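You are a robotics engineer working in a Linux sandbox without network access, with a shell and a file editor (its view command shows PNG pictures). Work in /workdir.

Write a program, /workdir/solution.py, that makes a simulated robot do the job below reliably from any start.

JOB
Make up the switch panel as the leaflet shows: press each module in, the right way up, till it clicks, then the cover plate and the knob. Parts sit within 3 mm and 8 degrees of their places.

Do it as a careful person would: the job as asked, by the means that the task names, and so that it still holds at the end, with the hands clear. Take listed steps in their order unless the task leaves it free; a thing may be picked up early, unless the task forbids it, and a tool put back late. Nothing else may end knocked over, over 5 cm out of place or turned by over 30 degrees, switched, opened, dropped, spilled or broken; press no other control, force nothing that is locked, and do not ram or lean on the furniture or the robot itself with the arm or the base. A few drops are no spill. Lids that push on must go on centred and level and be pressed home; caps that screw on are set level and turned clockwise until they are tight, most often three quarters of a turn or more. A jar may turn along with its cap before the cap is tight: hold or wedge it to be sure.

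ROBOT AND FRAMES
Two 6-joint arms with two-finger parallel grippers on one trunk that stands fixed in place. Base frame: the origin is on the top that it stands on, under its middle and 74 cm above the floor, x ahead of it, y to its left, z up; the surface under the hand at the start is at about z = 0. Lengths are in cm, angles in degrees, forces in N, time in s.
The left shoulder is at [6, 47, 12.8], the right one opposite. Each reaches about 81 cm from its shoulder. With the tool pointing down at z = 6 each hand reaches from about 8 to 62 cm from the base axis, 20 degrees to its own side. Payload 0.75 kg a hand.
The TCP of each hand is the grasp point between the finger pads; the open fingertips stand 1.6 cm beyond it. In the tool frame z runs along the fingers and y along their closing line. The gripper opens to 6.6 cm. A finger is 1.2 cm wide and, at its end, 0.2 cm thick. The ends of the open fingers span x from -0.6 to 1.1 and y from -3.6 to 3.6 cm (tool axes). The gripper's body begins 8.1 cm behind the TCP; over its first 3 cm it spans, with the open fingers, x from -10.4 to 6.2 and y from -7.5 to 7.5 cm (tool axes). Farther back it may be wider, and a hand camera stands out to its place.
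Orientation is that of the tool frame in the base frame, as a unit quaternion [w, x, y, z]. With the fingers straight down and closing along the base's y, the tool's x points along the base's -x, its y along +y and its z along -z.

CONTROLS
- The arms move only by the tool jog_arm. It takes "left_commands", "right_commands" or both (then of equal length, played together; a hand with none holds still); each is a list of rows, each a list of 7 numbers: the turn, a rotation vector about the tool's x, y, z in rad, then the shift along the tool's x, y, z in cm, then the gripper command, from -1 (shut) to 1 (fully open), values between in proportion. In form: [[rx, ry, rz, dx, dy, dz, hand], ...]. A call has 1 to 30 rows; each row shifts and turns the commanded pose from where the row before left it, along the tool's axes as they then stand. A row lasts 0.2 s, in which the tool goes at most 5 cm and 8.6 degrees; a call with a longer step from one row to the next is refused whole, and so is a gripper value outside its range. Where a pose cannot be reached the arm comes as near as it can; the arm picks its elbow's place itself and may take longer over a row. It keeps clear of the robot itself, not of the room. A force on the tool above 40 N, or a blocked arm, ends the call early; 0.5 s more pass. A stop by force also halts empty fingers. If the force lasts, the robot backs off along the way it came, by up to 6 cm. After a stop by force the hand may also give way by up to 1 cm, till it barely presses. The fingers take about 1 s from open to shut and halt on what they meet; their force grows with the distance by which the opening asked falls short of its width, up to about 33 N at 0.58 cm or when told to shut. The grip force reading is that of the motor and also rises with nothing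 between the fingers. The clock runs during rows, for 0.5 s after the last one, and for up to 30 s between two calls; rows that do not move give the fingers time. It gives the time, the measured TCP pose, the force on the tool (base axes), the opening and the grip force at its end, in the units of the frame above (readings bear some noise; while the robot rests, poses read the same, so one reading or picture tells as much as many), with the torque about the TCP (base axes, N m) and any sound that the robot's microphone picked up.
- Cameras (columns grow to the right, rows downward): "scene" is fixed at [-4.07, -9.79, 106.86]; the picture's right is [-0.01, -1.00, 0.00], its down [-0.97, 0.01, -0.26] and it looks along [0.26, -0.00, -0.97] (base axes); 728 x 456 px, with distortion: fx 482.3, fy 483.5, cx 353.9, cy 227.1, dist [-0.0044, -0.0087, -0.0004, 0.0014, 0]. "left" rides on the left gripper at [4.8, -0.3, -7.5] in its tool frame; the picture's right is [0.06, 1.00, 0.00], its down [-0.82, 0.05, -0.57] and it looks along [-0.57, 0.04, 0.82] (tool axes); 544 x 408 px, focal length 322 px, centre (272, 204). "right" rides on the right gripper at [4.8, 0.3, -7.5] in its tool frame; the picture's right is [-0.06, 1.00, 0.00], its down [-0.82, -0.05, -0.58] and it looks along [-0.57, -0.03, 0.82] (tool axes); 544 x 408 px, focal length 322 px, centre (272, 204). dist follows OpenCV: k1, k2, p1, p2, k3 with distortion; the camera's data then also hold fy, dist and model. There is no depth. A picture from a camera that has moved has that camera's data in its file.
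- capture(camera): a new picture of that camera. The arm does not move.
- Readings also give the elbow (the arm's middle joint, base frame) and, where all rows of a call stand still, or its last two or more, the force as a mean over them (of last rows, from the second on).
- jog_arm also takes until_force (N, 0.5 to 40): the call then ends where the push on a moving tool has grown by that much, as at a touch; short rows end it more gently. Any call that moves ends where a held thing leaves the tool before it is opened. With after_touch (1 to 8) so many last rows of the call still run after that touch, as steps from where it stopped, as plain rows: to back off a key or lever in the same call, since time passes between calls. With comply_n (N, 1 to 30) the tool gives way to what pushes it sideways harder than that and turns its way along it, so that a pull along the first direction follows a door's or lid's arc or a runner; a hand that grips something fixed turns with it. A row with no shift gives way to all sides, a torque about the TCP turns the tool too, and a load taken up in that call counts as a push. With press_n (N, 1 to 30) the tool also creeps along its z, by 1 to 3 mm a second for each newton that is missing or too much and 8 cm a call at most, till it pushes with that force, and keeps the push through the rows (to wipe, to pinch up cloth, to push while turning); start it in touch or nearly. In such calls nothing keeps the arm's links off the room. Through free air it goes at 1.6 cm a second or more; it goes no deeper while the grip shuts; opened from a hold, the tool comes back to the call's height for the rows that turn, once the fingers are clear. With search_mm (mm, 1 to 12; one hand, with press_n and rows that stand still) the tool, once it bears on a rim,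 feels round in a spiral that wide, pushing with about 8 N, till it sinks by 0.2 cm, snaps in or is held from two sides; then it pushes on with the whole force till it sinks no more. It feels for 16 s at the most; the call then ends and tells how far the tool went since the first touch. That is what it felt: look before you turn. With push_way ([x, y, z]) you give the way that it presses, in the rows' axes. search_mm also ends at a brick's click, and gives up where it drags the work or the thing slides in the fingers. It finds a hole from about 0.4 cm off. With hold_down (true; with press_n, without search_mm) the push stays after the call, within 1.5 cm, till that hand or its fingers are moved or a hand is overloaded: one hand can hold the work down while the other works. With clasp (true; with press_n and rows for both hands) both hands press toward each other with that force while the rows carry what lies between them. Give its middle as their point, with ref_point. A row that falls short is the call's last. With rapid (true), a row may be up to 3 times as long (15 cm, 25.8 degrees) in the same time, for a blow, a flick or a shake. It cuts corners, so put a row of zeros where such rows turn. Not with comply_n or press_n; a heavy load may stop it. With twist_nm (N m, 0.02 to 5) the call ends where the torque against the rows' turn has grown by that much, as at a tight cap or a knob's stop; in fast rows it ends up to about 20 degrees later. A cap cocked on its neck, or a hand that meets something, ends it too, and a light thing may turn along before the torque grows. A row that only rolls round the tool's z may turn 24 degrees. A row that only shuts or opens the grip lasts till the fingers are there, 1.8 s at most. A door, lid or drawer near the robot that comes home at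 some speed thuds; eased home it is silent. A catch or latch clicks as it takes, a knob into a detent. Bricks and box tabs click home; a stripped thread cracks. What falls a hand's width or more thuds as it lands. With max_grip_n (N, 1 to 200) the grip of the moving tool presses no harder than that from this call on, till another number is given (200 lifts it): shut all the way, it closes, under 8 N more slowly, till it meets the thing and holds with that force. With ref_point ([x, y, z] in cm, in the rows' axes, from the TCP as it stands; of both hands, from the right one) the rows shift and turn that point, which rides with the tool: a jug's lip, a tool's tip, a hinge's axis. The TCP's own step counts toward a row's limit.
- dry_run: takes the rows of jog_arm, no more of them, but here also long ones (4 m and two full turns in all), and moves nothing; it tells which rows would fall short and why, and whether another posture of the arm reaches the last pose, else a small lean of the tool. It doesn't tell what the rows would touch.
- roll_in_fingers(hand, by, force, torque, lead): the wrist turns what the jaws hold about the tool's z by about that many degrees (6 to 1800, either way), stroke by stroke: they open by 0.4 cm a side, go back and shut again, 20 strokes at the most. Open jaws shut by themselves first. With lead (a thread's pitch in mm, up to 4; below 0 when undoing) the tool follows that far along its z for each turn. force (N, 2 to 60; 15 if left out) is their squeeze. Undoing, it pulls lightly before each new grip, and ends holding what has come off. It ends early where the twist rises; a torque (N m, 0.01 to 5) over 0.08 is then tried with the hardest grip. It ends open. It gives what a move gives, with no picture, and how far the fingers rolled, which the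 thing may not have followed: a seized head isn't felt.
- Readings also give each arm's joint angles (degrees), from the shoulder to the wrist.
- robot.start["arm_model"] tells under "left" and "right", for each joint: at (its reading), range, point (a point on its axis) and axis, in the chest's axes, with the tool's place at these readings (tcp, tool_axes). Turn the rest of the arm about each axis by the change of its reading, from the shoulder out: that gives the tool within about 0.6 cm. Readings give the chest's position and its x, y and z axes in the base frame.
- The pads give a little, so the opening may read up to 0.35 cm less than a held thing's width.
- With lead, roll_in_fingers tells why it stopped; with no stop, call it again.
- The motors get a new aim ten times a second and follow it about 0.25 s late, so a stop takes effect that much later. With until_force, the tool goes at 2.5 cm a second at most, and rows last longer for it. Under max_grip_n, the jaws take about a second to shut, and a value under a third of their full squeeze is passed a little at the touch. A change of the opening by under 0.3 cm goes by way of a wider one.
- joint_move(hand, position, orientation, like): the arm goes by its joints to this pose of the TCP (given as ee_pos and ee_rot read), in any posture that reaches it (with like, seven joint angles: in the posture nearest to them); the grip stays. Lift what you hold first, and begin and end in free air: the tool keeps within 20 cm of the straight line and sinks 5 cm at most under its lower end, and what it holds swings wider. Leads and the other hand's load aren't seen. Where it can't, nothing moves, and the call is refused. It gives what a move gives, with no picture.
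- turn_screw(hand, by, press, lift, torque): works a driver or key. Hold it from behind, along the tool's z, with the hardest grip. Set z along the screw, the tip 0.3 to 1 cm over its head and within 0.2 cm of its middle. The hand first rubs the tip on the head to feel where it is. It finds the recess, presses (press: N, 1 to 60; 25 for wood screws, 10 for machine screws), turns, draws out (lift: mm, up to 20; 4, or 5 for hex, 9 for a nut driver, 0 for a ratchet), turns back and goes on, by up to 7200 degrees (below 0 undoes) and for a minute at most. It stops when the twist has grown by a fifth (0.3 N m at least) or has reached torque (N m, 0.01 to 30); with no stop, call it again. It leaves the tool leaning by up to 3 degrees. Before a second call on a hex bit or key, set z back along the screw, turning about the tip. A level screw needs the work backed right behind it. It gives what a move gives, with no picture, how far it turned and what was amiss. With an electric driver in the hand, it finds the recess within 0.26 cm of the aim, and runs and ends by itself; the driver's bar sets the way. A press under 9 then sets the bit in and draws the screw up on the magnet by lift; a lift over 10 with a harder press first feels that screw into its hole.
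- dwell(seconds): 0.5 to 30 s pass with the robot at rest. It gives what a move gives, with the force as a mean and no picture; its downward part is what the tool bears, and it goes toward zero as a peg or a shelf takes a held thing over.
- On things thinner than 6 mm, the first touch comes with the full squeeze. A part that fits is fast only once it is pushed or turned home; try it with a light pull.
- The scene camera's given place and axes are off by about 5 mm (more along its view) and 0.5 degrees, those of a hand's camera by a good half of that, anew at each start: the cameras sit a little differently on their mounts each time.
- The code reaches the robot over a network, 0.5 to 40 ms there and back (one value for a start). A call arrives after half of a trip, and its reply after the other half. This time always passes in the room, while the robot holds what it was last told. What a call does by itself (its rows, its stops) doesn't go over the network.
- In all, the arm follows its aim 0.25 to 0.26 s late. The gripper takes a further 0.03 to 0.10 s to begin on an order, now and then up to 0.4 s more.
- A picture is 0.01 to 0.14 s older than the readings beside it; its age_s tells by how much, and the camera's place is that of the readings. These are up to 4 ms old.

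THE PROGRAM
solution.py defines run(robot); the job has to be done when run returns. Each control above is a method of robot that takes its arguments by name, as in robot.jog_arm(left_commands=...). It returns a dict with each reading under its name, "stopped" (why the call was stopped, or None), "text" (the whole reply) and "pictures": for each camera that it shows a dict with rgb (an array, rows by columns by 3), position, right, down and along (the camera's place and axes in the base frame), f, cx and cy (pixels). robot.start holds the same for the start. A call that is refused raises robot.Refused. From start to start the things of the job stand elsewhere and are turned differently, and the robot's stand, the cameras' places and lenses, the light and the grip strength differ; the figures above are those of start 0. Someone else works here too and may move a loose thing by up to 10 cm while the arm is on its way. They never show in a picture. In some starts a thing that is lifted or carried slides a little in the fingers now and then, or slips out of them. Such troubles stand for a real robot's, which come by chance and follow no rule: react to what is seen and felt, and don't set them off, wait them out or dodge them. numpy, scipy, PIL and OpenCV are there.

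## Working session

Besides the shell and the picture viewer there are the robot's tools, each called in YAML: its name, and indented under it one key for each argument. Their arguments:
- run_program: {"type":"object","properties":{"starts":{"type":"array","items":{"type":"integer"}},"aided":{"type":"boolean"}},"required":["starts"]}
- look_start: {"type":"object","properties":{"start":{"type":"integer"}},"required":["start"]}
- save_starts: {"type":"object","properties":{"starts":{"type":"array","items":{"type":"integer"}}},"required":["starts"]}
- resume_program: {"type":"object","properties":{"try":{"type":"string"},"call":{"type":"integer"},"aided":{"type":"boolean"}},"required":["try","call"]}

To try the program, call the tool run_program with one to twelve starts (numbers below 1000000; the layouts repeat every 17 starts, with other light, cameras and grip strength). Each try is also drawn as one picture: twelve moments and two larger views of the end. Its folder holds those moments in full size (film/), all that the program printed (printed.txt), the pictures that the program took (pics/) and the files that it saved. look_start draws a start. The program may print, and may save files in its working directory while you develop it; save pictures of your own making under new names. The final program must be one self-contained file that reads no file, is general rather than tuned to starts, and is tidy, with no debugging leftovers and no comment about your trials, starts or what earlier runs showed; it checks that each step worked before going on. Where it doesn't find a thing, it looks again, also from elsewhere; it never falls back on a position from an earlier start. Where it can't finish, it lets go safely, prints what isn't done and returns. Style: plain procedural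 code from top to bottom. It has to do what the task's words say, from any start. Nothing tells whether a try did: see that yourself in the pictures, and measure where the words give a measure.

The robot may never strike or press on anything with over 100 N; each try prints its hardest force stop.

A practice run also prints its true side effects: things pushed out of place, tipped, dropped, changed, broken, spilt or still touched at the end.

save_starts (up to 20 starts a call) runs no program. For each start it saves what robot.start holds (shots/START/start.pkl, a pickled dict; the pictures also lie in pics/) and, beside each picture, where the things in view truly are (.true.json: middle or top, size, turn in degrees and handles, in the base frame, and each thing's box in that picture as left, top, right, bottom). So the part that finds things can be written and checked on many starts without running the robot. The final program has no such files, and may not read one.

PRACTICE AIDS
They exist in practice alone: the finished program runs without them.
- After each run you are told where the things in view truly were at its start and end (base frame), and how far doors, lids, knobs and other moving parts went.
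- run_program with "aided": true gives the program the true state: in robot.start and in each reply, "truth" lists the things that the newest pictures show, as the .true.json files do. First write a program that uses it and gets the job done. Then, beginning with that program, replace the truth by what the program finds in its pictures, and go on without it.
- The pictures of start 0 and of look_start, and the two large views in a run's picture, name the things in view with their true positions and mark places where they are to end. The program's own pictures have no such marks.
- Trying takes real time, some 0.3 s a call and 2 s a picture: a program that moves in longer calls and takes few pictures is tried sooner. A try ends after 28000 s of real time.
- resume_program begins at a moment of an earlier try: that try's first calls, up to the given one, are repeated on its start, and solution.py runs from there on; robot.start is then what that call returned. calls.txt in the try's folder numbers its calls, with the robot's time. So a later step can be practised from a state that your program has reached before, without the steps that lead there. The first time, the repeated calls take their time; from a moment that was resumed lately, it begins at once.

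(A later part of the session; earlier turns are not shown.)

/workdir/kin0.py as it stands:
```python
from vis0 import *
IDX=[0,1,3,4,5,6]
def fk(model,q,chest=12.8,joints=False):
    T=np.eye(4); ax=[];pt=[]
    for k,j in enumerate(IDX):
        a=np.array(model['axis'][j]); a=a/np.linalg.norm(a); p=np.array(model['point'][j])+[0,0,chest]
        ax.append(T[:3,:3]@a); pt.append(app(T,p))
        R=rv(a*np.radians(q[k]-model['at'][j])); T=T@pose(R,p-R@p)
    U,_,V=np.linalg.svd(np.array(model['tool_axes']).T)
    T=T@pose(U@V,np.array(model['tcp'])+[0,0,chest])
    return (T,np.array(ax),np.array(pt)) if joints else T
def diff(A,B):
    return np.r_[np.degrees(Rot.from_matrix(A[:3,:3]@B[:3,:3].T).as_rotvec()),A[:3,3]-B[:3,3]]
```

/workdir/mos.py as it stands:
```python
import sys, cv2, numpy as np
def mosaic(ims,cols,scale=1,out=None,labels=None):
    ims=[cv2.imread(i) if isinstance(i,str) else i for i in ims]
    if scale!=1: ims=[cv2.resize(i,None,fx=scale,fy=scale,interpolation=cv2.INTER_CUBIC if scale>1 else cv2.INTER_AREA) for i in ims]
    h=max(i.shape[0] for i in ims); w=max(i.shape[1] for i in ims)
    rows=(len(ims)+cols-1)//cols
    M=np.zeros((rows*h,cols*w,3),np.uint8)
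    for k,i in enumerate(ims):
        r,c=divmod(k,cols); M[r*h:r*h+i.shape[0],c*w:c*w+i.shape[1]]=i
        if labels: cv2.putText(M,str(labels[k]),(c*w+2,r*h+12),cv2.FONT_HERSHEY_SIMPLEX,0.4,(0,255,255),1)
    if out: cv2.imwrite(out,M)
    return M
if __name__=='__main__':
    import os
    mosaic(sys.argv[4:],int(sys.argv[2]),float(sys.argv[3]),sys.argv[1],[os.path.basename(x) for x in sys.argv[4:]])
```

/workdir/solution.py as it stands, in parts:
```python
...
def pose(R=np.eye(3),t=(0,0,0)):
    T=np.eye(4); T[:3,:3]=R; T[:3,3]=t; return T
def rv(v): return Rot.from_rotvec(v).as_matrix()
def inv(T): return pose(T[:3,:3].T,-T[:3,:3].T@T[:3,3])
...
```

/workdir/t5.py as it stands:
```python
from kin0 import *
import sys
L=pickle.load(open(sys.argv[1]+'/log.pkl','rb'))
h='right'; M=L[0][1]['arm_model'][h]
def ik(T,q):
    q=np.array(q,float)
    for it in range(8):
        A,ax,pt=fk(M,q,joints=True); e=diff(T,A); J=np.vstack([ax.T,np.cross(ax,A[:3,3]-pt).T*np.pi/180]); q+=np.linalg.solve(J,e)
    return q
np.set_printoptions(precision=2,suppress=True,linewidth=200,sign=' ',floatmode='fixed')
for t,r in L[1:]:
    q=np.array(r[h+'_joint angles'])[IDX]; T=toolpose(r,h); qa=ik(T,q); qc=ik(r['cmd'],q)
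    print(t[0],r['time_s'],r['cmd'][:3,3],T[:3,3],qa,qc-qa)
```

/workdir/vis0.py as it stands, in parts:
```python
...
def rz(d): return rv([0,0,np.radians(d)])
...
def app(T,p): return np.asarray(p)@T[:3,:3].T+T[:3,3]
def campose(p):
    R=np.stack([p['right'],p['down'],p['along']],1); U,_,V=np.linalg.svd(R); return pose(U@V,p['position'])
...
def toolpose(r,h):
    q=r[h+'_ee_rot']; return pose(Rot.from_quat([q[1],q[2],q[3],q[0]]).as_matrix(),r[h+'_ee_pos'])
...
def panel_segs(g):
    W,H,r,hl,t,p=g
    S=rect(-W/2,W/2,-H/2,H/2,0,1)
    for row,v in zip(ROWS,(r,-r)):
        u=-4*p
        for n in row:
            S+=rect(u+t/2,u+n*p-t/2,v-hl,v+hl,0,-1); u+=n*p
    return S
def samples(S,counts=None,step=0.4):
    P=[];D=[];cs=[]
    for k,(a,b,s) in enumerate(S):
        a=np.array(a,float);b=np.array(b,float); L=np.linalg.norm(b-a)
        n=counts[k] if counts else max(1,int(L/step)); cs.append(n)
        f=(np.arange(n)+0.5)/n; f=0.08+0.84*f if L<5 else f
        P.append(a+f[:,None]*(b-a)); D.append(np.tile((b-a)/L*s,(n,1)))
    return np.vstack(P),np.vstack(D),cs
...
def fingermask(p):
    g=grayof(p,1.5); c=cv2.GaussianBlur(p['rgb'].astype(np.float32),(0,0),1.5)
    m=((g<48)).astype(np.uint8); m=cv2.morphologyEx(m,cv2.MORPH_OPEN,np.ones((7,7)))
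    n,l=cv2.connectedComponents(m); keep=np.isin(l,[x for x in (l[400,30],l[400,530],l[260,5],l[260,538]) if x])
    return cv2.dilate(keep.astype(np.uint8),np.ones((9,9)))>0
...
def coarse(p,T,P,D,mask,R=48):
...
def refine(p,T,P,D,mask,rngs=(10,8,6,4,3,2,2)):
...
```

```bash
cd /workdir; python3 t5.py runs/005_start1 > v/o.txt; cut -c1-8,33-200 v/o.txt | awk 'NR<=82 || (NR>82 && NR%2==0)' | sed 's/  */ /g'
```

```text
j 1.9 [2 -5.12 12.46] [ 63.23 25.06 74.58 -0.15 82.50 -26.15] [ 0.21 -1.97 0.14 0.14 -0.27 -0.46]
d 2.9 [2 -5.16 12.43] [ 63.23 24.98 74.77 -0.15 82.39 -26.15] [ 0.21 -1.88 -0.05 0.14 -0.16 -0.46]
d 4.0 [2 -5.16 12.44] [ 63.24 24.97 74.77 -0.15 82.41 -26.14] [ 0.20 -1.87 -0.06 0.14 -0.18 -0.47]
d 5.5 [2 -5.17 12.45] [ 63.26 24.93 74.81 -0.15 82.40 -26.12] [ 0.19 -1.83 -0.10 0.14 -0.17 -0.48]
d 8.0 [2 -5.18 12.44] [ 63.28 24.88 74.90 -0.15 82.35 -26.10] [ 0.16 -1.79 -0.19 0.14 -0.12 -0.51]
d 13.5 [7 -5.20 12.48] [ 63.32 24.80 74.97 -0.15 82.38 -26.23] [ 0.13 -1.70 -0.25 0.14 -0.15 -0.38]
j 14.2 [6 -5.20 12.49] [ 63.33 24.78 74.97 -0.15 82.39 -26.21] [ 0.01 -1.59 -0.40 0.14 -0.11 -0.50]
j 15.0 [6 -5.20 12.49] [ 63.33 24.78 74.97 -0.15 82.39 -26.21] [-0.10 -1.50 -0.55 0.14 -0.05 -0.61]
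j 15.7 [6 -5.23 12.54] [ 63.31 24.71 74.99 -0.16 82.44 -26.55] [-0.20 -1.33 -0.72 0.15 -0.05 -0.38]
j 16.4 [5 -5.25 12.55] [ 63.31 24.66 75.05 -0.16 82.43 -26.55] [-0.31 -1.19 -0.93 0.15 0.02 -0.49]
j 17.1 [0 -5.19 12.68] [ 63.29 24.77 74.62 -0.16 82.75 -26.57] [-0.39 -1.21 -0.65 0.15 -0.25 -0.58]
j 17.9 [1 -5.18 12.69] [ 63.29 24.80 74.56 -0.16 82.78 -26.74] [-0.50 -1.14 -0.74 0.15 -0.22 -0.52]
j 18.6 [2 -5.22 12.72] [ 63.16 24.74 74.60 -0.20 82.70 -26.70] [-0.48 -0.98 -0.93 0.19 -0.08 -0.67]
j 19.3 [3 -5.22 12.82] [ 63.01 24.70 74.46 -0.13 82.73 -26.86] [-0.44 -0.85 -0.94 0.12 -0.06 -0.62]
j 20.1 [4 -5.24 12.89] [ 62.90 24.66 74.38 -0.17 82.74 -26.97] [-0.43 -0.71 -1.02 0.16 -0.01 -0.61]
j 20.8 [8 -5.25 12.93] [ 62.74 24.77 74.14 -0.18 82.87 -27.12] [-0.38 -0.72 -0.93 0.16 -0.09 -0.57]
j 21.5 [9 -5.24 12.94] [ 62.75 24.71 74.20 -0.21 82.75 -27.11] [-0.50 -0.57 -1.16 0.20 0.09 -0.69]
j 22.2 [3 -5.29 12.96] [ 62.57 24.75 74.11 -0.22 82.81 -27.28] [-0.43 -0.50 -1.22 0.20 0.09 -0.62]
j 23.0 [4 -5.29 12.97] [ 62.56 24.75 74.08 -0.22 82.84 -27.29] [-0.31 -0.61 -1.03 0.20 0.01 -0.50]
j 23.7 [4 -5.28 12.99] [ 62.57 24.76 74.02 -0.22 82.88 -27.29] [-0.21 -0.72 -0.82 0.20 -0.09 -0.40]
j 24.4 [5 -5.27 12.99] [ 62.56 24.79 73.98 -0.22 82.90 -27.29] [-0.10 -0.84 -0.62 0.21 -0.17 -0.29]
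j 25.1 [5 -5.26 13.00] [ 62.54 24.70 74.10 -0.14 82.72 -27.33] [ 0.04 -0.85 -0.58 0.13 -0.05 -0.14]
j 25.9 [6 -5.25 13.00] [ 62.53 24.73 74.05 -0.14 82.74 -27.33] [ 0.15 -0.97 -0.39 0.13 -0.12 -0.03]
j 26.6 [6 -5.22 13.00] [ 62.60 24.81 73.92 -0.25 82.82 -27.26] [ 0.19 -1.15 -0.10 0.24 -0.26 -0.00]
j 27.3 [0 -5.19 13.02] [ 62.65 24.70 74.06 -0.18 82.65 -27.38] [ 0.25 -1.13 -0.09 0.17 -0.15 0.23]
j 28.1 [9 -5.19 13.01] [ 62.66 24.69 74.09 -0.18 82.63 -27.37] [ 0.35 -1.22 0.03 0.17 -0.18 0.33]
j 28.8 [2 -5.10 12.96] [ 62.89 24.71 74.16 -0.17 82.55 -27.14] [ 0.23 -1.34 0.11 0.16 -0.15 0.20]
j 29.5 [2 -5.11 12.83] [ 62.98 24.72 74.40 -0.13 82.41 -27.06] [ 0.25 -1.44 0.02 0.12 -0.07 0.23]
j 30.2 [8 -5.11 12.76] [ 63.14 24.80 74.41 -0.17 82.57 -26.88] [ 0.19 -1.61 0.15 0.16 -0.28 0.17]
j 31.0 [7 -5.11 12.75] [ 63.15 24.79 74.44 -0.17 82.54 -26.87] [ 0.29 -1.70 0.27 0.16 -0.31 0.27]
j 31.7 [1 -5.11 12.63] [ 63.31 24.76 74.72 -0.12 82.40 -26.72] [ 0.24 -1.76 0.14 0.11 -0.22 0.22]
j 32.4 [5 -5.12 12.56] [ 63.52 24.65 75.05 -0.23 82.23 -26.49] [ 0.14 -1.74 -0.04 0.22 -0.11 0.11]
j 33.2 [4 -5.13 12.56] [ 63.53 24.62 75.09 -0.23 82.21 -26.49] [ 0.24 -1.80 0.06 0.22 -0.14 0.21]
j 33.9 [0 -5.14 12.54] [ 63.64 24.64 75.11 -0.15 82.40 -26.38] [ 0.24 -1.91 0.19 0.14 -0.38 0.22]
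j 34.6 [5 -5.16 12.48] [ 63.79 24.48 75.47 -0.14 82.19 -26.23] [ 0.20 -1.85 -0.03 0.13 -0.22 0.17]
j 35.3 [1 -5.19 12.44] [ 63.82 24.41 75.67 -0.14 82.07 -26.21] [ 0.28 -1.86 -0.09 0.13 -0.15 0.26]
j 36.1 [0 -5.20 12.44] [ 63.83 24.38 75.71 -0.14 82.05 -26.20] [ 0.16 -1.74 -0.28 0.13 -0.08 0.14]
j 36.8 [6 -5.19 12.45] [ 63.88 24.36 75.73 -0.14 82.06 -26.15] [ 0.00 -1.63 -0.43 0.13 -0.04 -0.02]
j 37.5 [5 -5.21 12.46] [ 63.88 24.31 75.79 -0.14 82.05 -26.15] [-0.11 -1.49 -0.64 0.13 0.02 -0.13]
j 38.3 [5 -5.23 12.47] [ 63.87 24.27 75.83 -0.14 82.04 -26.16] [-0.21 -1.36 -0.83 0.13 0.08 -0.23]
j 39.0 [4 -5.24 12.49] [ 63.90 24.34 75.68 -0.21 82.26 -26.12] [-0.35 -1.34 -0.82 0.20 -0.09 -0.38]
j 39.7 [8 -5.23 12.57] [ 63.83 24.26 75.65 -0.14 82.23 -26.19] [-0.39 -1.17 -0.94 0.13 0.00 -0.41]
d 42.2 [1 -5.19 12.63] [ 63.82 24.34 75.41 -0.14 82.39 -26.21] [-0.38 -1.24 -0.69 0.13 -0.16 -0.40]
j 43.0 [1 -5.20 12.65] [ 63.82 24.31 75.41 -0.14 82.42 -26.21] [-0.32 -1.03 -0.99 0.13 -0.08 -0.34]
j 43.7 [5 -5.13 12.76] [ 63.84 24.28 75.24 -0.22 82.40 -26.18] [-0.29 -0.82 -1.11 0.21 0.05 -0.32]
j 44.4 [8 -5.05 12.95] [ 63.87 24.32 74.82 -0.25 82.68 -26.15] [-0.26 -0.66 -0.99 0.24 -0.13 -0.30]
j 45.1 [3 -4.94 13.13] [ 63.81 24.30 74.49 -0.11 82.73 -26.22] [-0.15 -0.46 -0.97 0.10 -0.07 -0.17]
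j 45.9 [0 -4.85 13.07] [ 63.83 24.58 74.17 -0.22 82.82 -26.19] [-0.12 -0.55 -0.94 0.21 -0.04 -0.15]
j 46.6 [1 -4.84 13.08] [ 63.78 24.57 74.15 -0.11 82.80 -26.26] [-0.01 -0.35 -1.22 0.10 0.09 -0.03]
j 47.3 [3 -4.77 13.04] [ 63.84 24.76 73.92 -0.22 82.88 -26.18] [-0.02 -0.35 -1.30 0.21 0.13 -0.05]
j 48.0 [7 -4.72 13.08] [ 63.82 24.88 73.66 -0.22 83.02 -26.20] [ 0.05 -0.28 -1.34 0.21 0.09 0.02]
j 48.8 [2 -4.57 13.12] [ 63.85 25.20 73.07 -0.22 83.29 -26.17] [ 0.08 -0.41 -1.06 0.21 -0.06 0.05]
j 49.5 [3 -4.55 13.08] [ 63.83 25.34 72.93 -0.18 83.41 -26.19] [ 0.14 -0.35 -1.22 0.17 -0.06 0.12]
j 50.2 [1 -4.41 13.07] [ 63.82 25.68 72.39 -0.18 83.60 -26.21] [ 0.21 -0.50 -1.00 0.17 -0.13 0.19]
j 51.0 [2 -4.34 13.06] [ 63.85 25.82 72.18 -0.18 83.67 -26.18] [ 0.23 -0.46 -1.09 0.17 -0.09 0.21]
j 51.7 [3 -4.30 13.06] [ 63.87 25.83 72.17 -0.22 83.57 -26.15] [ 0.16 -0.65 -0.77 0.21 -0.10 0.13]
j 52.4 [5 -4.27 13.03] [ 63.84 25.81 72.26 -0.15 83.35 -26.19] [ 0.14 -0.82 -0.55 0.14 -0.00 0.12]
j 53.1 [6 -4.24 13.02] [ 63.90 25.82 72.25 -0.29 83.27 -26.11] [ 0.02 -1.03 -0.24 0.28 -0.04 -0.01]
j 53.9 [5 -4.24 13.01] [ 63.91 25.82 72.28 -0.29 83.25 -26.10] [-0.04 -1.22 0.04 0.28 -0.13 -0.08]
j 54.6 [0 -4.31 12.92] [ 63.90 25.82 72.44 -0.22 83.30 -26.12] [-0.08 -1.41 0.18 0.21 -0.29 -0.11]
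j 55.3 [6 -4.42 12.62] [ 63.85 25.83 73.01 -0.14 82.93 -26.18] [-0.09 -1.61 -0.08 0.13 -0.04 -0.11]
j 56.1 [3 -4.49 12.53] [ 63.88 25.81 73.23 -0.21 82.89 -26.14] [-0.17 -1.78 0.00 0.20 -0.11 -0.20]
j 56.8 [7 -4.59 12.47] [ 63.87 25.67 73.58 -0.18 82.79 -26.15] [-0.22 -1.83 -0.05 0.17 -0.12 -0.24]
j 57.5 [5 -4.68 12.41] [ 63.85 25.50 73.96 -0.18 82.57 -26.17] [-0.24 -1.85 -0.13 0.17 -0.01 -0.27]
j 58.2 [3 -4.73 12.46] [ 63.84 25.37 74.07 -0.18 82.59 -26.18] [-0.29 -1.91 0.05 0.17 -0.14 -0.32]
j 59.0 [7 -4.86 12.43] [ 63.84 25.09 74.59 -0.18 82.35 -26.18] [-0.34 -1.81 -0.17 0.17 -0.02 -0.37]
j 59.7 [8 -4.87 12.43] [ 63.82 25.08 74.61 -0.18 82.35 -26.20] [-0.38 -1.98 0.11 0.17 -0.12 -0.41]
j 60.4 [3 -4.97 12.49] [ 63.72 24.92 74.75 -0.18 82.37 -26.31] [-0.33 -2.01 0.26 0.17 -0.24 -0.36]
j 61.2 [6 -5.11 12.44] [ 63.70 24.69 75.21 -0.15 82.24 -26.33] [-0.37 -1.97 0.08 0.14 -0.22 -0.39]
j 61.9 [2 -5.26 12.39] [ 63.67 24.40 75.78 -0.15 81.96 -26.36] [-0.39 -1.86 -0.19 0.14 -0.05 -0.41]
j 62.6 [5 -5.29 12.43] [ 63.62 24.35 75.77 -0.15 82.01 -26.41] [-0.39 -2.00 0.10 0.14 -0.21 -0.42]
j 63.3 [6 -5.40 12.42] [ 63.55 24.17 76.09 -0.15 81.88 -26.48] [-0.38 -1.99 0.07 0.14 -0.18 -0.40]
j 64.1 [3 -5.53 12.53] [ 63.52 23.78 76.49 -0.19 81.76 -26.50] [-0.41 -1.79 -0.04 0.18 -0.16 -0.44]
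j 64.8 [6 -5.55 12.53] [ 63.48 23.78 76.50 -0.19 81.76 -26.54] [-0.31 -1.60 -0.34 0.18 -0.05 -0.34]
j 65.5 [4 -5.58 12.54] [ 63.47 23.78 76.48 -0.16 81.88 -26.55] [-0.25 -1.42 -0.61 0.14 -0.08 -0.27]
j 66.2 [3 -5.60 12.62] [ 63.47 23.70 76.45 -0.16 81.99 -26.55] [-0.19 -1.16 -0.86 0.14 -0.08 -0.22]
j 67.0 [7 -5.55 12.71] [ 63.47 23.72 76.24 -0.19 82.07 -26.55] [-0.14 -0.99 -0.94 0.18 -0.06 -0.17]
j 67.7 [8 -5.47 12.86] [ 63.52 23.74 75.91 -0.23 82.27 -26.50] [-0.13 -0.83 -0.90 0.22 -0.15 -0.16]
j 68.4 [4 -5.38 13.04] [ 63.47 23.80 75.47 -0.16 82.51 -26.56] [-0.03 -0.70 -0.76 0.15 -0.28 -0.05]
d 71.0 [6 -5.34 13.08] [ 63.50 23.72 75.51 -0.23 82.33 -26.52] [-0.06 -0.63 -0.80 0.22 -0.10 -0.09]
j 71.7 [6 -5.33 13.09] [ 63.51 23.74 75.47 -0.23 82.36 -26.51] [-0.06 -0.67 -0.90 0.22 0.05 -0.10]
j 72.4 [5 -5.36 13.08] [ 63.47 23.83 75.34 -0.16 82.61 -26.56] [-0.03 -0.79 -0.93 0.15 -0.02 -0.05]
j 73.9 [5 -5.35 13.29] [ 63.52 23.81 74.97 -0.26 83.03 -26.49] [-0.08 -0.82 -0.86 0.25 -0.10 -0.11]
j 75.3 [3 -5.36 13.38] [ 63.51 23.90 74.66 -0.19 83.47 -26.52] [-0.07 -0.96 -0.85 0.18 -0.18 -0.09]
j 76.8 [4 -5.36 13.53] [ 63.50 23.86 74.43 -0.19 83.74 -26.53] [-0.05 -0.98 -0.93 0.18 -0.09 -0.08]
j 78.2 [1 -5.41 13.60] [ 63.49 23.80 74.40 -0.15 83.95 -26.54] [-0.04 -0.96 -1.20 0.14 0.06 -0.06]
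j 79.7 [0 -5.41 13.75] [ 63.50 23.75 74.19 -0.15 84.20 -26.53] [-0.06 -0.95 -1.32 0.14 0.16 -0.07]
j 81.2 [2 -5.38 13.78] [ 63.49 23.81 74.03 -0.15 84.30 -26.54] [-0.05 -0.97 -0.84 0.14 -0.29 -0.07]
j 82.6 [0 -5.22 13.78] [ 63.52 23.76 74.10 -0.23 83.70 -26.50] [-0.08 -0.87 -0.59 0.22 -0.05 -0.11]
j 84.1 [7 -5.13 13.75] [ 63.48 23.82 74.06 -0.19 83.43 -26.55] [-0.04 -0.88 -0.25 0.18 -0.14 -0.06]
j 85.5 [4 -5.06 13.63] [ 63.54 23.77 74.36 -0.16 82.92 -26.49] [-0.09 -0.79 -0.25 0.14 0.02 -0.11]
j 87.0 [6 -5.12 13.43] [ 63.47 23.82 74.67 -0.12 82.67 -26.57] [-0.02 -0.78 -0.26 0.11 -0.09 -0.04]
j 88.4 [6 -5.06 13.42] [ 63.53 23.77 74.76 -0.19 82.41 -26.49] [-0.09 -0.68 -0.05 0.18 -0.18 -0.11]
j 89.9 [6 -5.05 13.23] [ 63.55 23.78 75.13 -0.23 81.94 -26.47] [-0.11 -0.62 -0.12 0.22 -0.06 -0.14]
j 91.3 [9 -5.01 13.20] [ 63.49 23.86 75.05 -0.12 81.89 -26.54] [-0.05 -0.65 0.25 0.11 -0.36 -0.07]
j 92.8 [1 -4.98 13.03] [ 63.49 23.99 75.17 -0.12 81.64 -26.54] [-0.05 -0.71 0.41 0.11 -0.46 -0.06]
j 94.2 [7 -5.07 12.99] [ 63.51 23.90 75.38 -0.19 81.66 -26.51] [-0.07 -0.69 -0.09 0.18 -0.13 -0.10]
j 95.7 [1 -5.16 13.02] [ 63.50 23.83 75.45 -0.12 81.88 -26.53] [-0.06 -0.68 -0.44 0.11 -0.01 -0.07]
j 97.2 [0 -5.20 13.02] [ 63.47 23.83 75.46 -0.08 81.99 -26.57] [-0.03 -0.73 -0.74 0.07 0.24 -0.04]
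j 100.4 95 -5.23 13.02] [ 63.49 23.87 75.39 -0.30 82.09 -26.51] [ 0.10 -0.90 -0.47 -0.07 -0.11 0.11]
j 101.9 12 -5.22 13.01] [ 63.54 23.92 75.33 -0.85 81.92 -26.38] [ 0.36 -1.20 -0.01 -0.25 -0.44 0.39]
j 103.3 18 -5.15 13.01] [ 63.81 23.92 75.33 -1.54 81.67 -26.17] [ 0.40 -1.46 0.40 -0.29 -0.69 0.60]
j 104.8 17 -5.12 12.61] [ 63.99 23.85 76.22 -1.92 80.49 -25.89] [ 0.22 -1.39 -0.49 0.08 0.49 0.33]
j 106.2 89 -5.21 12.62] [ 64.00 23.89 76.13 -1.32 81.19 -25.83] [-0.10 -1.18 -0.81 0.22 0.29 -0.16]
j 107.7 54 -5.23 12.66] [ 64.00 23.83 76.15 -0.43 81.65 -25.98] [-0.41 -0.86 -1.23 0.06 0.32 -0.42]
j 109.2 55 -5.33 12.76] [ 63.78 23.88 75.89 -0.07 82.23 -26.26] [-0.49 -0.65 -1.38 0.42 0.26 -0.55]
j 110.6 63 -5.23 13.08] [ 63.41 23.92 75.20 0.72 82.73 -26.82] [-0.43 -0.43 -1.10 0.35 0.27 -0.38]
j 112.1 65 -5.30 13.16] [ 63.03 24.13 74.74 1.47 83.47 -27.30] [-0.35 -0.37 -1.05 0.31 0.04 -0.28]
j 113.5 73 -5.31 13.11] [ 62.74 24.44 74.35 1.92 83.89 -27.64] [-0.06 -0.69 -0.66 -0.15 -0.37 0.06]
j 115.0 09 -5.19 13.07] [ 62.74 24.41 74.45 1.17 82.98 -27.55] [ 0.25 -0.92 -0.35 -0.11 0.02 0.36]
j 116.4 30 -5.15 12.93] [ 62.88 24.48 74.59 0.34 82.42 -27.30] [ 0.40 -1.25 -0.08 0.01 0.06 0.49]
d 119.7 19 -5.16 12.91] [ 63.10 24.34 74.86 0.09 82.26 -27.12] [ 0.34 -1.24 -0.14 -0.10 -0.03 0.51]
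j 121.1 08 -5.40 12.90] [ 63.17 24.45 74.72 -0.09 83.19 -26.87] [ 0.42 -0.83 -0.82 -0.27 0.05 0.46]
j 122.6 02 -5.49 13.11] [ 63.40 24.37 74.45 -0.60 83.83 -26.57] [ 0.34 -0.23 -1.38 -0.13 0.44 0.35]
j 124.0 98 -5.49 13.07] [ 63.58 24.95 73.62 -0.91 84.91 -26.36] [ 0.31 -0.28 -1.39 -0.16 0.38 0.31]
j 125.5 05 -5.35 13.08] [ 63.59 24.93 73.62 -0.95 84.46 -26.34] [ 0.15 -0.79 -0.55 0.23 -0.20 0.11]
j 127.0 05 -5.07 12.82] [ 63.59 25.01 73.98 -0.59 83.31 -26.38] [ 0.00 -1.39 -0.08 0.22 -0.06 -0.03]
j 128.4 92 -4.96 12.46] [ 63.59 24.92 74.79 -0.11 82.17 -26.28] [-0.15 -1.83 -0.08 0.10 0.06 -0.33]
j 129.9 83 -4.94 12.44] [ 63.60 24.65 75.27 0.14 81.64 -26.31] [-0.31 -2.07 0.26 0.21 -0.43 -0.50]
j 131.3 82 -4.93 12.49] [ 63.40 24.17 75.93 0.65 80.81 -26.60] [-0.26 -2.10 0.41 0.07 -0.61 -0.43]
j 132.8 71 -4.93 12.43] [ 63.46 23.38 77.31 0.80 79.21 -26.58] [-0.48 -1.81 -0.17 0.30 -0.02 -0.68]
j 134.2 73 -5.16 12.44] [ 63.39 23.36 77.32 0.62 79.76 -26.61] [-0.25 -1.29 -0.98 0.11 0.44 -0.42]
j 135.7 74 -5.33 12.88] [ 63.34 23.36 76.46 0.46 81.26 -26.78] [-0.06 -0.78 -0.94 -0.11 -0.05 -0.03]
j 137.2 84 -5.42 13.05] [ 63.31 23.38 76.10 0.17 81.82 -26.77] [ 0.13 -0.29 -1.39 -0.18 0.41 0.16]
j 140.4 90 -5.39 13.09] [ 63.37 23.45 75.91 -0.08 81.91 -26.35] [ 0.07 -0.36 -1.20 0.07 0.32 0.14]
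j 141.9 88 -5.40 13.09] [ 63.43 23.70 75.52 -0.19 82.44 -26.11] [ 0.01 -0.61 -0.81 0.18 -0.21 0.70]
j 143.3 92 -5.38 13.08] [ 63.31 23.65 75.62 0.01 82.22 -25.28] [ 0.13 -0.55 -0.91 -0.02 0.02 0.67]
j 144.8 87 -5.33 13.11] [ 63.41 23.61 75.63 -0.02 82.14 -24.53] [ 0.03 -0.51 -0.92 0.01 0.09 -0.08]
j 146.2 96 -5.33 13.11] [ 63.36 23.72 75.46 -0.14 82.24 -25.05] [ 0.08 -0.62 -0.74 0.13 -0.01 -0.36]
j 147.7 90 -5.39 13.11] [ 63.41 23.73 75.43 -0.18 82.50 -25.64] [ 0.03 -0.64 -0.72 0.17 -0.27 -0.56]
j 149.2 93 -5.33 13.09] [ 63.40 23.69 75.53 -0.16 82.19 -26.95] [ 0.04 -0.60 -0.82 0.15 0.04 -0.06]
j 150.6 91 -5.39 13.10] [ 63.36 23.72 75.48 -0.10 82.44 -27.64] [ 0.08 -0.62 -0.76 0.09 -0.21 -0.16]
j 152.1 95 -5.25 13.09] [ 63.38 23.83 75.31 -0.07 82.24 -28.12] [ 0.06 -0.74 -0.60 0.05 -0.01 -0.49]
j 153.6 99 -5.18 13.10] [ 63.36 23.81 75.32 -0.03 81.99 -28.63] [ 0.08 -0.72 -0.60 0.02 0.24 0.02]
j 155.2 90 -5.31 13.10] [ 63.42 23.86 75.26 -0.11 82.52 -28.55] [ 0.02 -0.76 -0.55 0.10 -0.29 0.75]
j 156.6 91 -5.30 13.11] [ 63.37 23.86 75.24 0.01 82.50 -27.66] [ 0.07 -0.76 -0.53 -0.02 -0.27 0.65]
d 159.9 96 -5.18 13.11] [ 63.39 23.78 75.35 -0.02 82.00 -26.98] [ 0.05 -0.69 -0.63 0.00 0.24 0.38]
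```

```bash
cd /workdir; cat > core1.py <<'EOF'
import numpy as np, cv2, pickle, time, sys
from scipy.spatial.transform import Rotation as Rot
from scipy.optimize import least_squares
sys.path.insert(0,'/workdir')
from kin0 import *
LOG=[]; ARM={}; W={}
G0=np.array([20.16,14.95,3.65,1.868,0.125,2.25]); PP,PD,_=samples(panel_segs(G0))
def rec(tag,r,**k):
    r.update(k); LOG.append((tag,r)); return r
def tool(az,pitch=0,roll=0):
    return rz(az)@np.diag([-1,1,-1.])@rv([0,np.radians(pitch),0])@rv([np.radians(roll),0,0])
def ik(M,T,q):
    q=np.array(q,float)
    for it in range(40):
        A,ax,pt=fk(M,q,joints=True); e=diff(T,A)
        if np.abs(e).max()<1e-4: return q
        J=np.vstack([ax.T,np.cross(ax,A[:3,3]-pt).T*np.pi/180]); d=np.linalg.solve(J.T@J+1e-5*np.eye(6),J.T@e); q+=d*min(1,15/np.abs(d).max())
    return None
def setup(robot):
    W['robot']=robot; s=robot.start; rec('start',s)
    for h in ('left','right'):
        M=s['arm_model'][h]; q=np.array(M['at'])[IDX]; T=fk(M,q)
        ARM[h]=dict(h=h,M=M,q=q,qc=q.copy(),C=T,g=1.0,X=inv(T)@campose(s['pictures'][h]),x=np.zeros(12),obs=[],dir=np.zeros(6))
def note(r):
    for h,a in ARM.items():
        a['r']=r; a['q']=ik(a['M'],toolpose(r,h),np.array(r[h+'_joint angles'])[IDX])
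def rows_to(a,Ts,g=None):
    rows=[]; A=a['C']
    if g is not None: a['g']=g
    for T in Ts:
        D=inv(A)@T; w=Rot.from_matrix(D[:3,:3]).as_rotvec(); n=int(max(np.linalg.norm(w)/0.145,np.linalg.norm(D[:3,3])/4.8))+1; A0=A
        for k in range(1,n+1):
            B=A0@pose(rv(w*k/n),D[:3,3]*k/n); E=inv(A)@B; A=B
            rows.append([*map(float,Rot.from_matrix(E[:3,:3]).as_rotvec()),*map(float,E[:3,3]),float(a['g'])])
    return rows
def send(a,Ts,g=None,**kw):
    rows=rows_to(a,Ts,g)
    for k in range(0,len(rows),30):
        r=rec('jog',W['robot'].jog_arm(**{a['h']+'_commands':rows[k:k+30]},**kw),cmd=Ts[-1],hand=a['h'],kw=kw); note(r)
        if r['stopped']: print('STOP',r['stopped']); break
    a['C']=Ts[-1]; a['qc']=ik(a['M'],a['C'],a['q'])
    if r['stopped'] and 'measured' in r['stopped']: a['C']=fk(a['M'],a['q']); a['qc']=a['q'].copy()
    return r
def true_tool(a,q=None): return fk(a['M'],(a['q'] if q is None else q)+a['x'][:6])
def mount(a,x=None):
    x=a['x'] if x is None else x
    return a['X']@pose(rv(np.radians(x[6:9])),x[9:12])
def seed(a,T):
    s=1 if a['h']=='right' else -1; w=T[:3,3]-20.7*T[:3,2]; az=np.degrees(np.arctan2(w[1]+47*s,w[0]-6))
    yaw=np.degrees(np.arctan2(-T[1,0],-T[0,0])); j6=(s*(az-yaw)+180)%360-180
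    return np.array([s*az,15,85,0,80,j6])
def solve(a,T):
    q=ik(a['M'],T,seed(a,T)); return None if q is None else q-a['x'][:6]
DEAD=np.array([0.33,0.7,0.5,0.2,0.22,0.45])
def sag(a,q):
    T,ax,pt=fk(a['M'],q,joints=True); d=pt[3]; com=app(T,[0,0,-15])
    t2=np.cross(com-pt[1],[0,0,-1])@ax[1]; t3=np.cross(com-pt[2],[0,0,-1])@ax[2]
    return np.array([0,-1.15*t2/47,-0.5*t3/30,0,0,0])
def travel(a,T,g=None):
    q0=a['q']; q1=solve(a,T); n=int(np.abs(q1-q0).max()/6)+2; z0=fk(a['M'],q0)[2,3]; z1=fk(a['M'],q1)[2,3]; Ts=[]
    for k in range(1,n+1):
        s=k/n; q=q0+(q1-q0)*s; A=fk(a['M'],q); B=fk(a['M'],q+sag(a,q)+DEAD*np.clip((q1-q0)/0.5,-1,1)); B[2,3]+=max(0,z0+(z1-z0)*s-A[2,3]); Ts.append(B)
    return send(a,Ts+[Ts[-1]],g)
def line(a,T,g=None,step=1.0,**kw):
    A=true_tool(a); D=inv(A)@T; w=Rot.from_matrix(D[:3,:3]).as_rotvec(); n=int(max(np.linalg.norm(D[:3,3])/step,np.linalg.norm(w)/0.1))+1; Ts=[]; qp=a['q']
    off=a['qc']-a['q']
    for k in range(1,n+1):
        q=ik(a['M'],A@pose(rv(w*k/n),D[:3,3]*k/n),qp)-a['x'][:6]; e=q-qp; qp=q
        off=np.where(np.abs(e)*n>0.06,sag(a,q)+DEAD*np.sign(e),off); Ts.append(fk(a['M'],q+off))
    return send(a,Ts+[Ts[-1]],g,**kw)
def settle(a,T,n=4,tol=0.08):
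    for k in range(n):
        e=diff(T,true_tool(a))
        if np.linalg.norm(e[3:])<tol and np.linalg.norm(e[:3])<0.6: break
        q=solve(a,T); e=q-a['q']; off=a['qc']-a['q']; full=sag(a,q)+DEAD*np.sign(e)
        new=np.where((full-off)*np.sign(e)>0,full,off); new=np.where(np.abs(e)>0.06,q+new,a['qc'])
        B=fk(a['M'],new); send(a,[B,B])
    e=diff(T,true_tool(a)); print('settle',k,e); return e
def snap(c):
    r=W['robot'].capture(camera=c); p=r['pictures'][c]
    if c!='scene':
        a=ARM[c]; p['q']=ik(a['M'],campose(p)@inv(a['X']),a['q']); p['cam']=true_tool(a,p['q'])@mount(a); p['x']=a['x'].copy()
    else: p['cam']=campose(p)
    rec('cap',r); W['truth']=r.get('truth'); return p
def calibrate(P0):
    def res(x):
        out=[x[24:26]/1.5,x[26:27]/0.1,x[27:28]/1.0]; P=pose(rz(x[27])@P0[:3,:3],P0[:3,3]+x[24:27])
        for k,a in enumerate(ARM.values()):
            y=x[12*k:12*k+12]; out+=[y[:6]/[.7,.7,.7,2,2,2],y[6:]/0.3]
            for q,T in a['obs']: out.append(diff(fk(a['M'],q+y[:6])@mount(a,y)@T,P)/([.1]*3+[.03]*3))
        return np.concatenate(out)
    s=least_squares(res,np.r_[ARM['left']['x'],ARM['right']['x'],0,0,0,0],loss='soft_l1',f_scale=2); x=s.x
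    ARM['left']['x']=x[:12]; ARM['right']['x']=x[12:24]; W['P']=pose(rz(x[27])@P0[:3,:3],P0[:3,3]+x[24:27]); return s
def calib_arm(a,P0):
    s=1 if a['h']=='right' else -1
    for k,(az,pitch,roll,z,du) in enumerate([(90,25,0,24,0),(0,15,0,19,0),(-80,0,-8,17,0),(45,30,10,15,2),(160,5,8,18,0),(90,-5,0,14,2),(90,25,-10,14,0)]):
        R=tool(s*az,pitch,roll*s); look=P0[:3,3]+[0,-s*du,0]; d=R@np.array([-0.45,0,0.89]); c=look-d*(z+7.5-look[2])/-d[2]
        T=pose(R,c-R@np.array([4.8,0,-7.5]))
        if solve(a,T) is None: print('no ik'); continue
        travel(a,T); p=snap(a['h']); m=fingermask(p); T0=inv(p['cam'])@W['P']
        T1=coarse(p,T0,PP,PD,m,48 if k<2 else 16)
        T1,_,_,ok,r=refine(p,T1,PP,PD,m); print(a['h'],k,ok.sum(),diff(p['cam']@T1,W['P']))
        a['obs'].append((p['q'],T1)); calibrate(P0)
    print(a['x'],W['P'][:3,3])
def park(a):
    s=1 if a['h']=='right' else -1
    travel(a,pose(tool(0),[32,-48*s,26]))
def find(name,k=0): return [t for t in W['truth'] if t['name'].startswith(name)][k]
def run(robot):
    setup(robot)
    try: main(robot)
    finally: pickle.dump((LOG,ARM,{k:v for k,v in W.items() if k!='robot'}),open('log.pkl','wb'))
EOF
cat > exp.py <<'EOF'
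def main(robot):
    L,R=ARM['left'],ARM['right']
    park(L); park(R); snap('scene'); truth=W['truth']
    P0=pose(rz(-90),(27.7,-4.6,5.1)); W['P']=P0
    calib_arm(R,P0); park(R); calib_arm(L,P0)
    W['truth']=truth
    for name,k in (('plain',3),('socket',0),('grey',0)):
        W['truth']=truth; t=find(name,k); c=np.array(t['centre']); az=(t['yaw']+60+90)%180-90-60
        z=(3.05-1.0 if name!='grey' else 0.5)+1.6
        T=pose(tool(az),[c[0],c[1],z])
        travel(L,pose(t=(0,0,10))@T,0.8); snap('left')
        line(L,pose(t=(0,0,3))@T); settle(L,pose(t=(0,0,3))@T); snap('left')
        line(L,T); settle(L,T); snap('left')
        r=send(L,[L['C']],-1); print(r['left_width'],r['left_grip_force']); snap('left')
        line(L,pose(t=(0,0,16))@T,step=2); snap('left')
        for az in (-90,0):
            travel(L,pose(tool(az),[30,3,28])); snap('left')
            for pitch,dy,zc in ((-55,11,24),(-75,9,20)):
                Rr=tool(90,pitch); tgt=np.array([30,3,25.5]); d=Rr@np.array([-0.35,0,0.93]); cam=tgt-d*(dy+5)
                travel(R,pose(Rr,cam-Rr@np.array([4.8,0,-7.5])+[0,-10,0]))
                travel(R,pose(Rr,cam-Rr@np.array([4.8,0,-7.5]))); snap('right')
            travel(R,pose(Rr,cam-Rr@np.array([4.8,0,-7.5])+[0,-12,0]))
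        travel(L,pose(t=(0,0,10))@T); line(L,T); send(L,[L['C']],0.8); line(L,pose(t=(0,0,10))@T,step=2)
EOF
cat core1.py exp.py > solution.py
```

```text
(no output)
```

run_program:
  starts: [0]
  aided: true

```text
start 0: the program crashed; ended at 61 s after 35 calls; force stops 0; side effects: sp rocker3 is still touched; picture: runs/006_start0/film.png
truly, at the start (base frame, cm): plain rocker module middle [12.8, 6.0, 1.7], turned -96.0 degrees; plain rocker module middle [5.5, -19.1, 1.7], turned -83.0 degrees; plain rocker module middle [24.2, 26.2, 1.7], turned -166.0 degrees; plain rocker module middle [30.8, 24.4, 1.7], turned 125.0 degrees; red-lit rocker module middle [15.8, -27.8, 1.8], turned -141.0 degrees; blank module middle [0.8, 13.6, 1.5], turned 61.0 degrees; fan regulator module middle [41.1, 9.9, 2.1], turned 144.0 degrees; black charger module middle [37.9, 19.7, 1.5], turned -89.0 degrees; amber lamp module middle [9.8, -35.3, 1.7], turned -10.0 degrees; red-lit rocker module middle [21.4, 14.8, 1.8], turned 73.0 degrees; socket module middle [30.5, 13.8, 1.5], turned -171.0 degrees; red-lit rocker module middle [25.0, -41.9, 1.8], turned -85.0 degrees; socket module middle [37.9, 27.9, 1.5], turned 76.0 degrees; grey regulator knob middle [7.8, 22.0, 0.8], turned -98.0 degrees; white cover plate middle [36.8, -27.3, 2.0], turned -92.0 degrees; beech plate rest middle [36.8, -27.3, 0.8], turned -92.0 degrees
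truly, at the end (base frame, cm): plain rocker module middle [12.8, 6.0, 1.7], turned -96.0 degrees; plain rocker module middle [5.5, -19.1, 1.7], turned -83.0 degrees; plain rocker module middle [24.2, 26.2, 1.7], turned -166.0 degrees; plain rocker module middle [30.8, 24.0, 18.4], turned 126.0 degrees; red-lit rocker module middle [15.8, -27.8, 1.8], turned -141.0 degrees; blank module middle [0.8, 13.6, 1.5], turned 61.0 degrees; fan regulator module middle [41.1, 9.9, 2.1], turned 144.0 degrees; black charger module middle [37.9, 19.7, 1.5], turned -89.0 degrees; amber lamp module middle [9.8, -35.3, 1.7], turned -10.0 degrees; red-lit rocker module middle [21.4, 14.8, 1.8], turned 73.0 degrees; socket module middle [30.5, 13.8, 1.5], turned -171.0 degrees; red-lit rocker module middle [25.0, -41.9, 1.8], turned -85.0 degrees; socket module middle [37.9, 27.9, 1.5], turned 76.0 degrees; grey regulator knob middle [7.8, 22.0, 0.8], turned -98.0 degrees; white cover plate middle [36.8, -27.3, 2.0], turned -92.0 degrees; beech plate rest middle [36.8, -27.3, 0.8], turned -92.0 degrees
no ik
right 1 495 [ 0.292 -0.547 -2.726 -0.055 -0.087  0.236]
right 2 471 [-0.039 -0.036  0.009  0.076 -0.251  0.032]
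no ik
right 4 467 [ 0.13   0.48   0.056  0.058 -0.006  0.033]
right 5 469 [-0.073  0.012  0.024 -0.036  0.011 -0.016]
right 6 382 [0.182 0.007 0.011 0.032 0.078 0.02 ]
[-0.059  0.315 -0.109 -0.125  0.649 -2.763  0.223 -0.157 -0.16  -0.155 -0.007  0.047] [27.513 -5.045  5.097]
no ik
no ik
no ik
no ik
left 4 428 [ 1.43   2.24  -1.298 -0.171  1.234 -0.313]
left 5 491 [-0.108 -0.095 -0.105  0.098 -0.161  0.017]
no ik
[ 0.968  0.    -0.145 -1.539 -1.857  1.825  0.197  0.078 -0.006  0.157  0.15  -0.051] [27.814 -5.193  5.083]
settle 3 [-0.129  0.288  0.37  -0.092 -0.068 -0.061]
settle 1 [-0.048  0.227 -0.167  0.015  0.008 -0.026]
4.38 32.8
Traceback (most recent call last):
  File "solution.py", line 111, in run
    try: main(robot)
         ~~~~^^^^^^^
  File "solution.py", line 129, in main
    travel(L,pose(tool(az),[30,3,28])); snap('left')
    ~~~~~~^^^^^^^^^^^^^^^^^^^^^^^^^^^^
  File "solution.py", line 60, in travel
    q0=a['q']; q1=solve(a,T); n=int(np.abs(q1-q0).max()/6)+2; z0=fk(a['M'],q0)[2,3]; z1=fk(a['M'],q1)[2,3]; Ts=[]
                                           ~~^~~
TypeError: unsupported operand type(s) for -: 'NoneType' and 'float'
```

```bash
cd /workdir; python3 - <<'EOF'
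s=open('core1.py').read()
s=s.replace("[(90,25,0,24,0),(0,15,0,19,0),(-80,0,-8,17,0),(45,30,10,15,2),(160,5,8,18,0),(90,-5,0,14,2),(90,25,-10,14,0)]","[(65,0,0,20,0),(0,5,12,17,0),(-80,0,-8,17,0),(45,10,15,14,2),(160,5,-8,18,0),(90,-12,0,12,2),(-110,20,0,16,0),(110,5,-15,14,3)]")
open('core1.py','w').write(s)
s=open('exp.py').read()
s=s.replace("[30,3,28]","[28,5,22]").replace("np.array([30,3,25.5])","np.array([28,5,19.3])").replace("((-55,11,24),(-75,9,20))","((-62,8,24),(-80,7,20))")
open('exp.py','w').write(s)
EOF
cat core1.py exp.py > solution.py
```

```text
(no output)
```

run_program:
  starts: [0]
  aided: true

```text
start 0: the program ran to its end; ended at 237 s after 147 calls; force stops 0; side effects: none; picture: runs/007_start0/film.png
truly, at the start (base frame, cm): plain rocker module middle [12.8, 6.0, 1.7], turned -96.0 degrees; plain rocker module middle [5.5, -19.1, 1.7], turned -83.0 degrees; plain rocker module middle [24.2, 26.2, 1.7], turned -166.0 degrees; plain rocker module middle [30.8, 24.4, 1.7], turned 125.0 degrees; red-lit rocker module middle [15.8, -27.8, 1.8], turned -141.0 degrees; blank module middle [0.8, 13.6, 1.5], turned 61.0 degrees; fan regulator module middle [41.1, 9.9, 2.1], turned 144.0 degrees; black charger module middle [37.9, 19.7, 1.5], turned -89.0 degrees; amber lamp module middle [9.8, -35.3, 1.7], turned -10.0 degrees; red-lit rocker module middle [21.4, 14.8, 1.8], turned 73.0 degrees; socket module middle [30.5, 13.8, 1.5], turned -171.0 degrees; red-lit rocker module middle [25.0, -41.9, 1.8], turned -85.0 degrees; socket module middle [37.9, 27.9, 1.5], turned 76.0 degrees; grey regulator knob middle [7.8, 22.0, 0.8], turned -98.0 degrees; white cover plate middle [36.8, -27.3, 2.0], turned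 -92.0 degrees; beech plate rest middle [36.8, -27.3, 0.8], turned -92.0 degrees
truly, at the end (base frame, cm): plain rocker module middle [12.8, 6.0, 1.7], turned -96.0 degrees; plain rocker module middle [5.5, -19.1, 1.7], turned -83.0 degrees; plain rocker module middle [24.2, 26.2, 1.7], turned -166.0 degrees; plain rocker module middle [30.6, 24.0, 1.7], turned 126.0 degrees; red-lit rocker module middle [15.8, -27.8, 1.8], turned -141.0 degrees; blank module middle [0.8, 13.6, 1.5], turned 61.0 degrees; fan regulator module middle [41.1, 9.9, 2.1], turned 144.0 degrees; black charger module middle [37.9, 19.7, 1.5], turned -89.0 degrees; amber lamp module middle [9.8, -35.3, 1.7], turned -10.0 degrees; red-lit rocker module middle [21.4, 14.8, 1.8], turned 73.0 degrees; socket module middle [30.3, 13.7, 1.5], turned -171.0 degrees; red-lit rocker module middle [25.0, -41.9, 1.8], turned -85.0 degrees; socket module middle [37.9, 27.9, 1.5], turned 76.0 degrees; grey regulator knob middle [7.7, 22.1, 0.8], turned -98.0 degrees; white cover plate middle [36.8, -27.3, 2.0], turned -92.0 degrees; beech plate rest middle [36.8, -27.3, 0.8], turned -92.0 degrees
right 0 493 [ 1.056 -0.235 -2.683 -0.029  0.014  0.383]
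right 1 461 [-0.005 -0.372  0.061  0.17   0.041  0.02 ]
right 2 475 [ 0.183  0.107  0.024  0.015 -0.029 -0.051]
right 3 380 [ 0.02   0.037  0.071 -0.025 -0.022 -0.003]
right 4 449 [-0.036  0.241  0.04  -0.024  0.035 -0.036]
right 5 444 [-0.013  0.17   0.072 -0.048 -0.04  -0.018]
right 6 429 [ 0.092  0.624  0.017 -0.006 -0.007 -0.068]
right 7 502 [ 0.082  0.128  0.103 -0.023 -0.004 -0.066]
[-0.097  0.392 -0.266 -0.216  0.721 -2.938  0.175 -0.119 -0.133 -0.183 -0.011  0.016] [27.577 -5.042  5.144]
left 0 478 [ 1.275  1.916 -1.442 -0.574  0.946 -0.461]
no ik
no ik
no ik
no ik
left 5 486 [-0.199  0.18  -0.229 -0.081 -0.001 -0.004]
left 6 404 [-0.23   0.659  0.04   0.501  0.014  0.006]
no ik
[ 0.771  0.277 -0.235 -1.552 -2.203  1.384  0.306 -0.112 -0.139  0.236  0.308 -0.2  ] [28.021 -5.258  5.114]
settle 3 [ 0.225  0.41   0.193 -0.252  0.029 -0.3  ]
settle 3 [-0.249  0.258  0.084 -0.026 -0.016  0.06 ]
4.38 32.6
settle 1 [ 0.     0.292  0.102 -0.026 -0.039 -0.026]
settle 3 [ 0.591  0.51  -0.245 -0.274  0.209 -0.308]
4.38 32.5
settle 3 [-0.07   0.201  0.018 -0.056  0.052  0.032]
settle 3 [ 0.025  0.159 -0.003 -0.065  0.102 -0.1  ]
2.3 32.7
```

```bash
cd /workdir; ls runs/007_start0/pics/*.png | xargs -n1 basename | tr '\n' ' '; P=runs/007_start0/pics; F=$(ls $P/*right.png | tail -12); python3 mos.py v/a.png 4 0.72 $F;  F=$(ls $P/*left.png | tail -21 | head -14); python3 mos.py v/b.png 4 0.72 $F
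```

```text
000_left.png 000_right.png 000_scene.png 003_scene.png 005_right.png 008_right.png 010_right.png 013_right.png 016_right.png 018_right.png 022_right.png 026_right.png 030_left.png 033_left.png 037_left.png 041_left.png 048_left.png 055_left.png 057_left.png 060_left.png 062_left.png 066_right.png 070_right.png 074_left.png 077_right.png 081_right.png 090_left.png 093_left.png 100_left.png 102_left.png 104_left.png 107_left.png 110_right.png 113_right.png 117_left.png 120_right.png 124_right.png 132_left.png 139_left.png 145_left.png 147_left.png 150_left.png 152_left.png 155_right.png 159_right.png 162_left.png 165_right.png 169_right.png 
```

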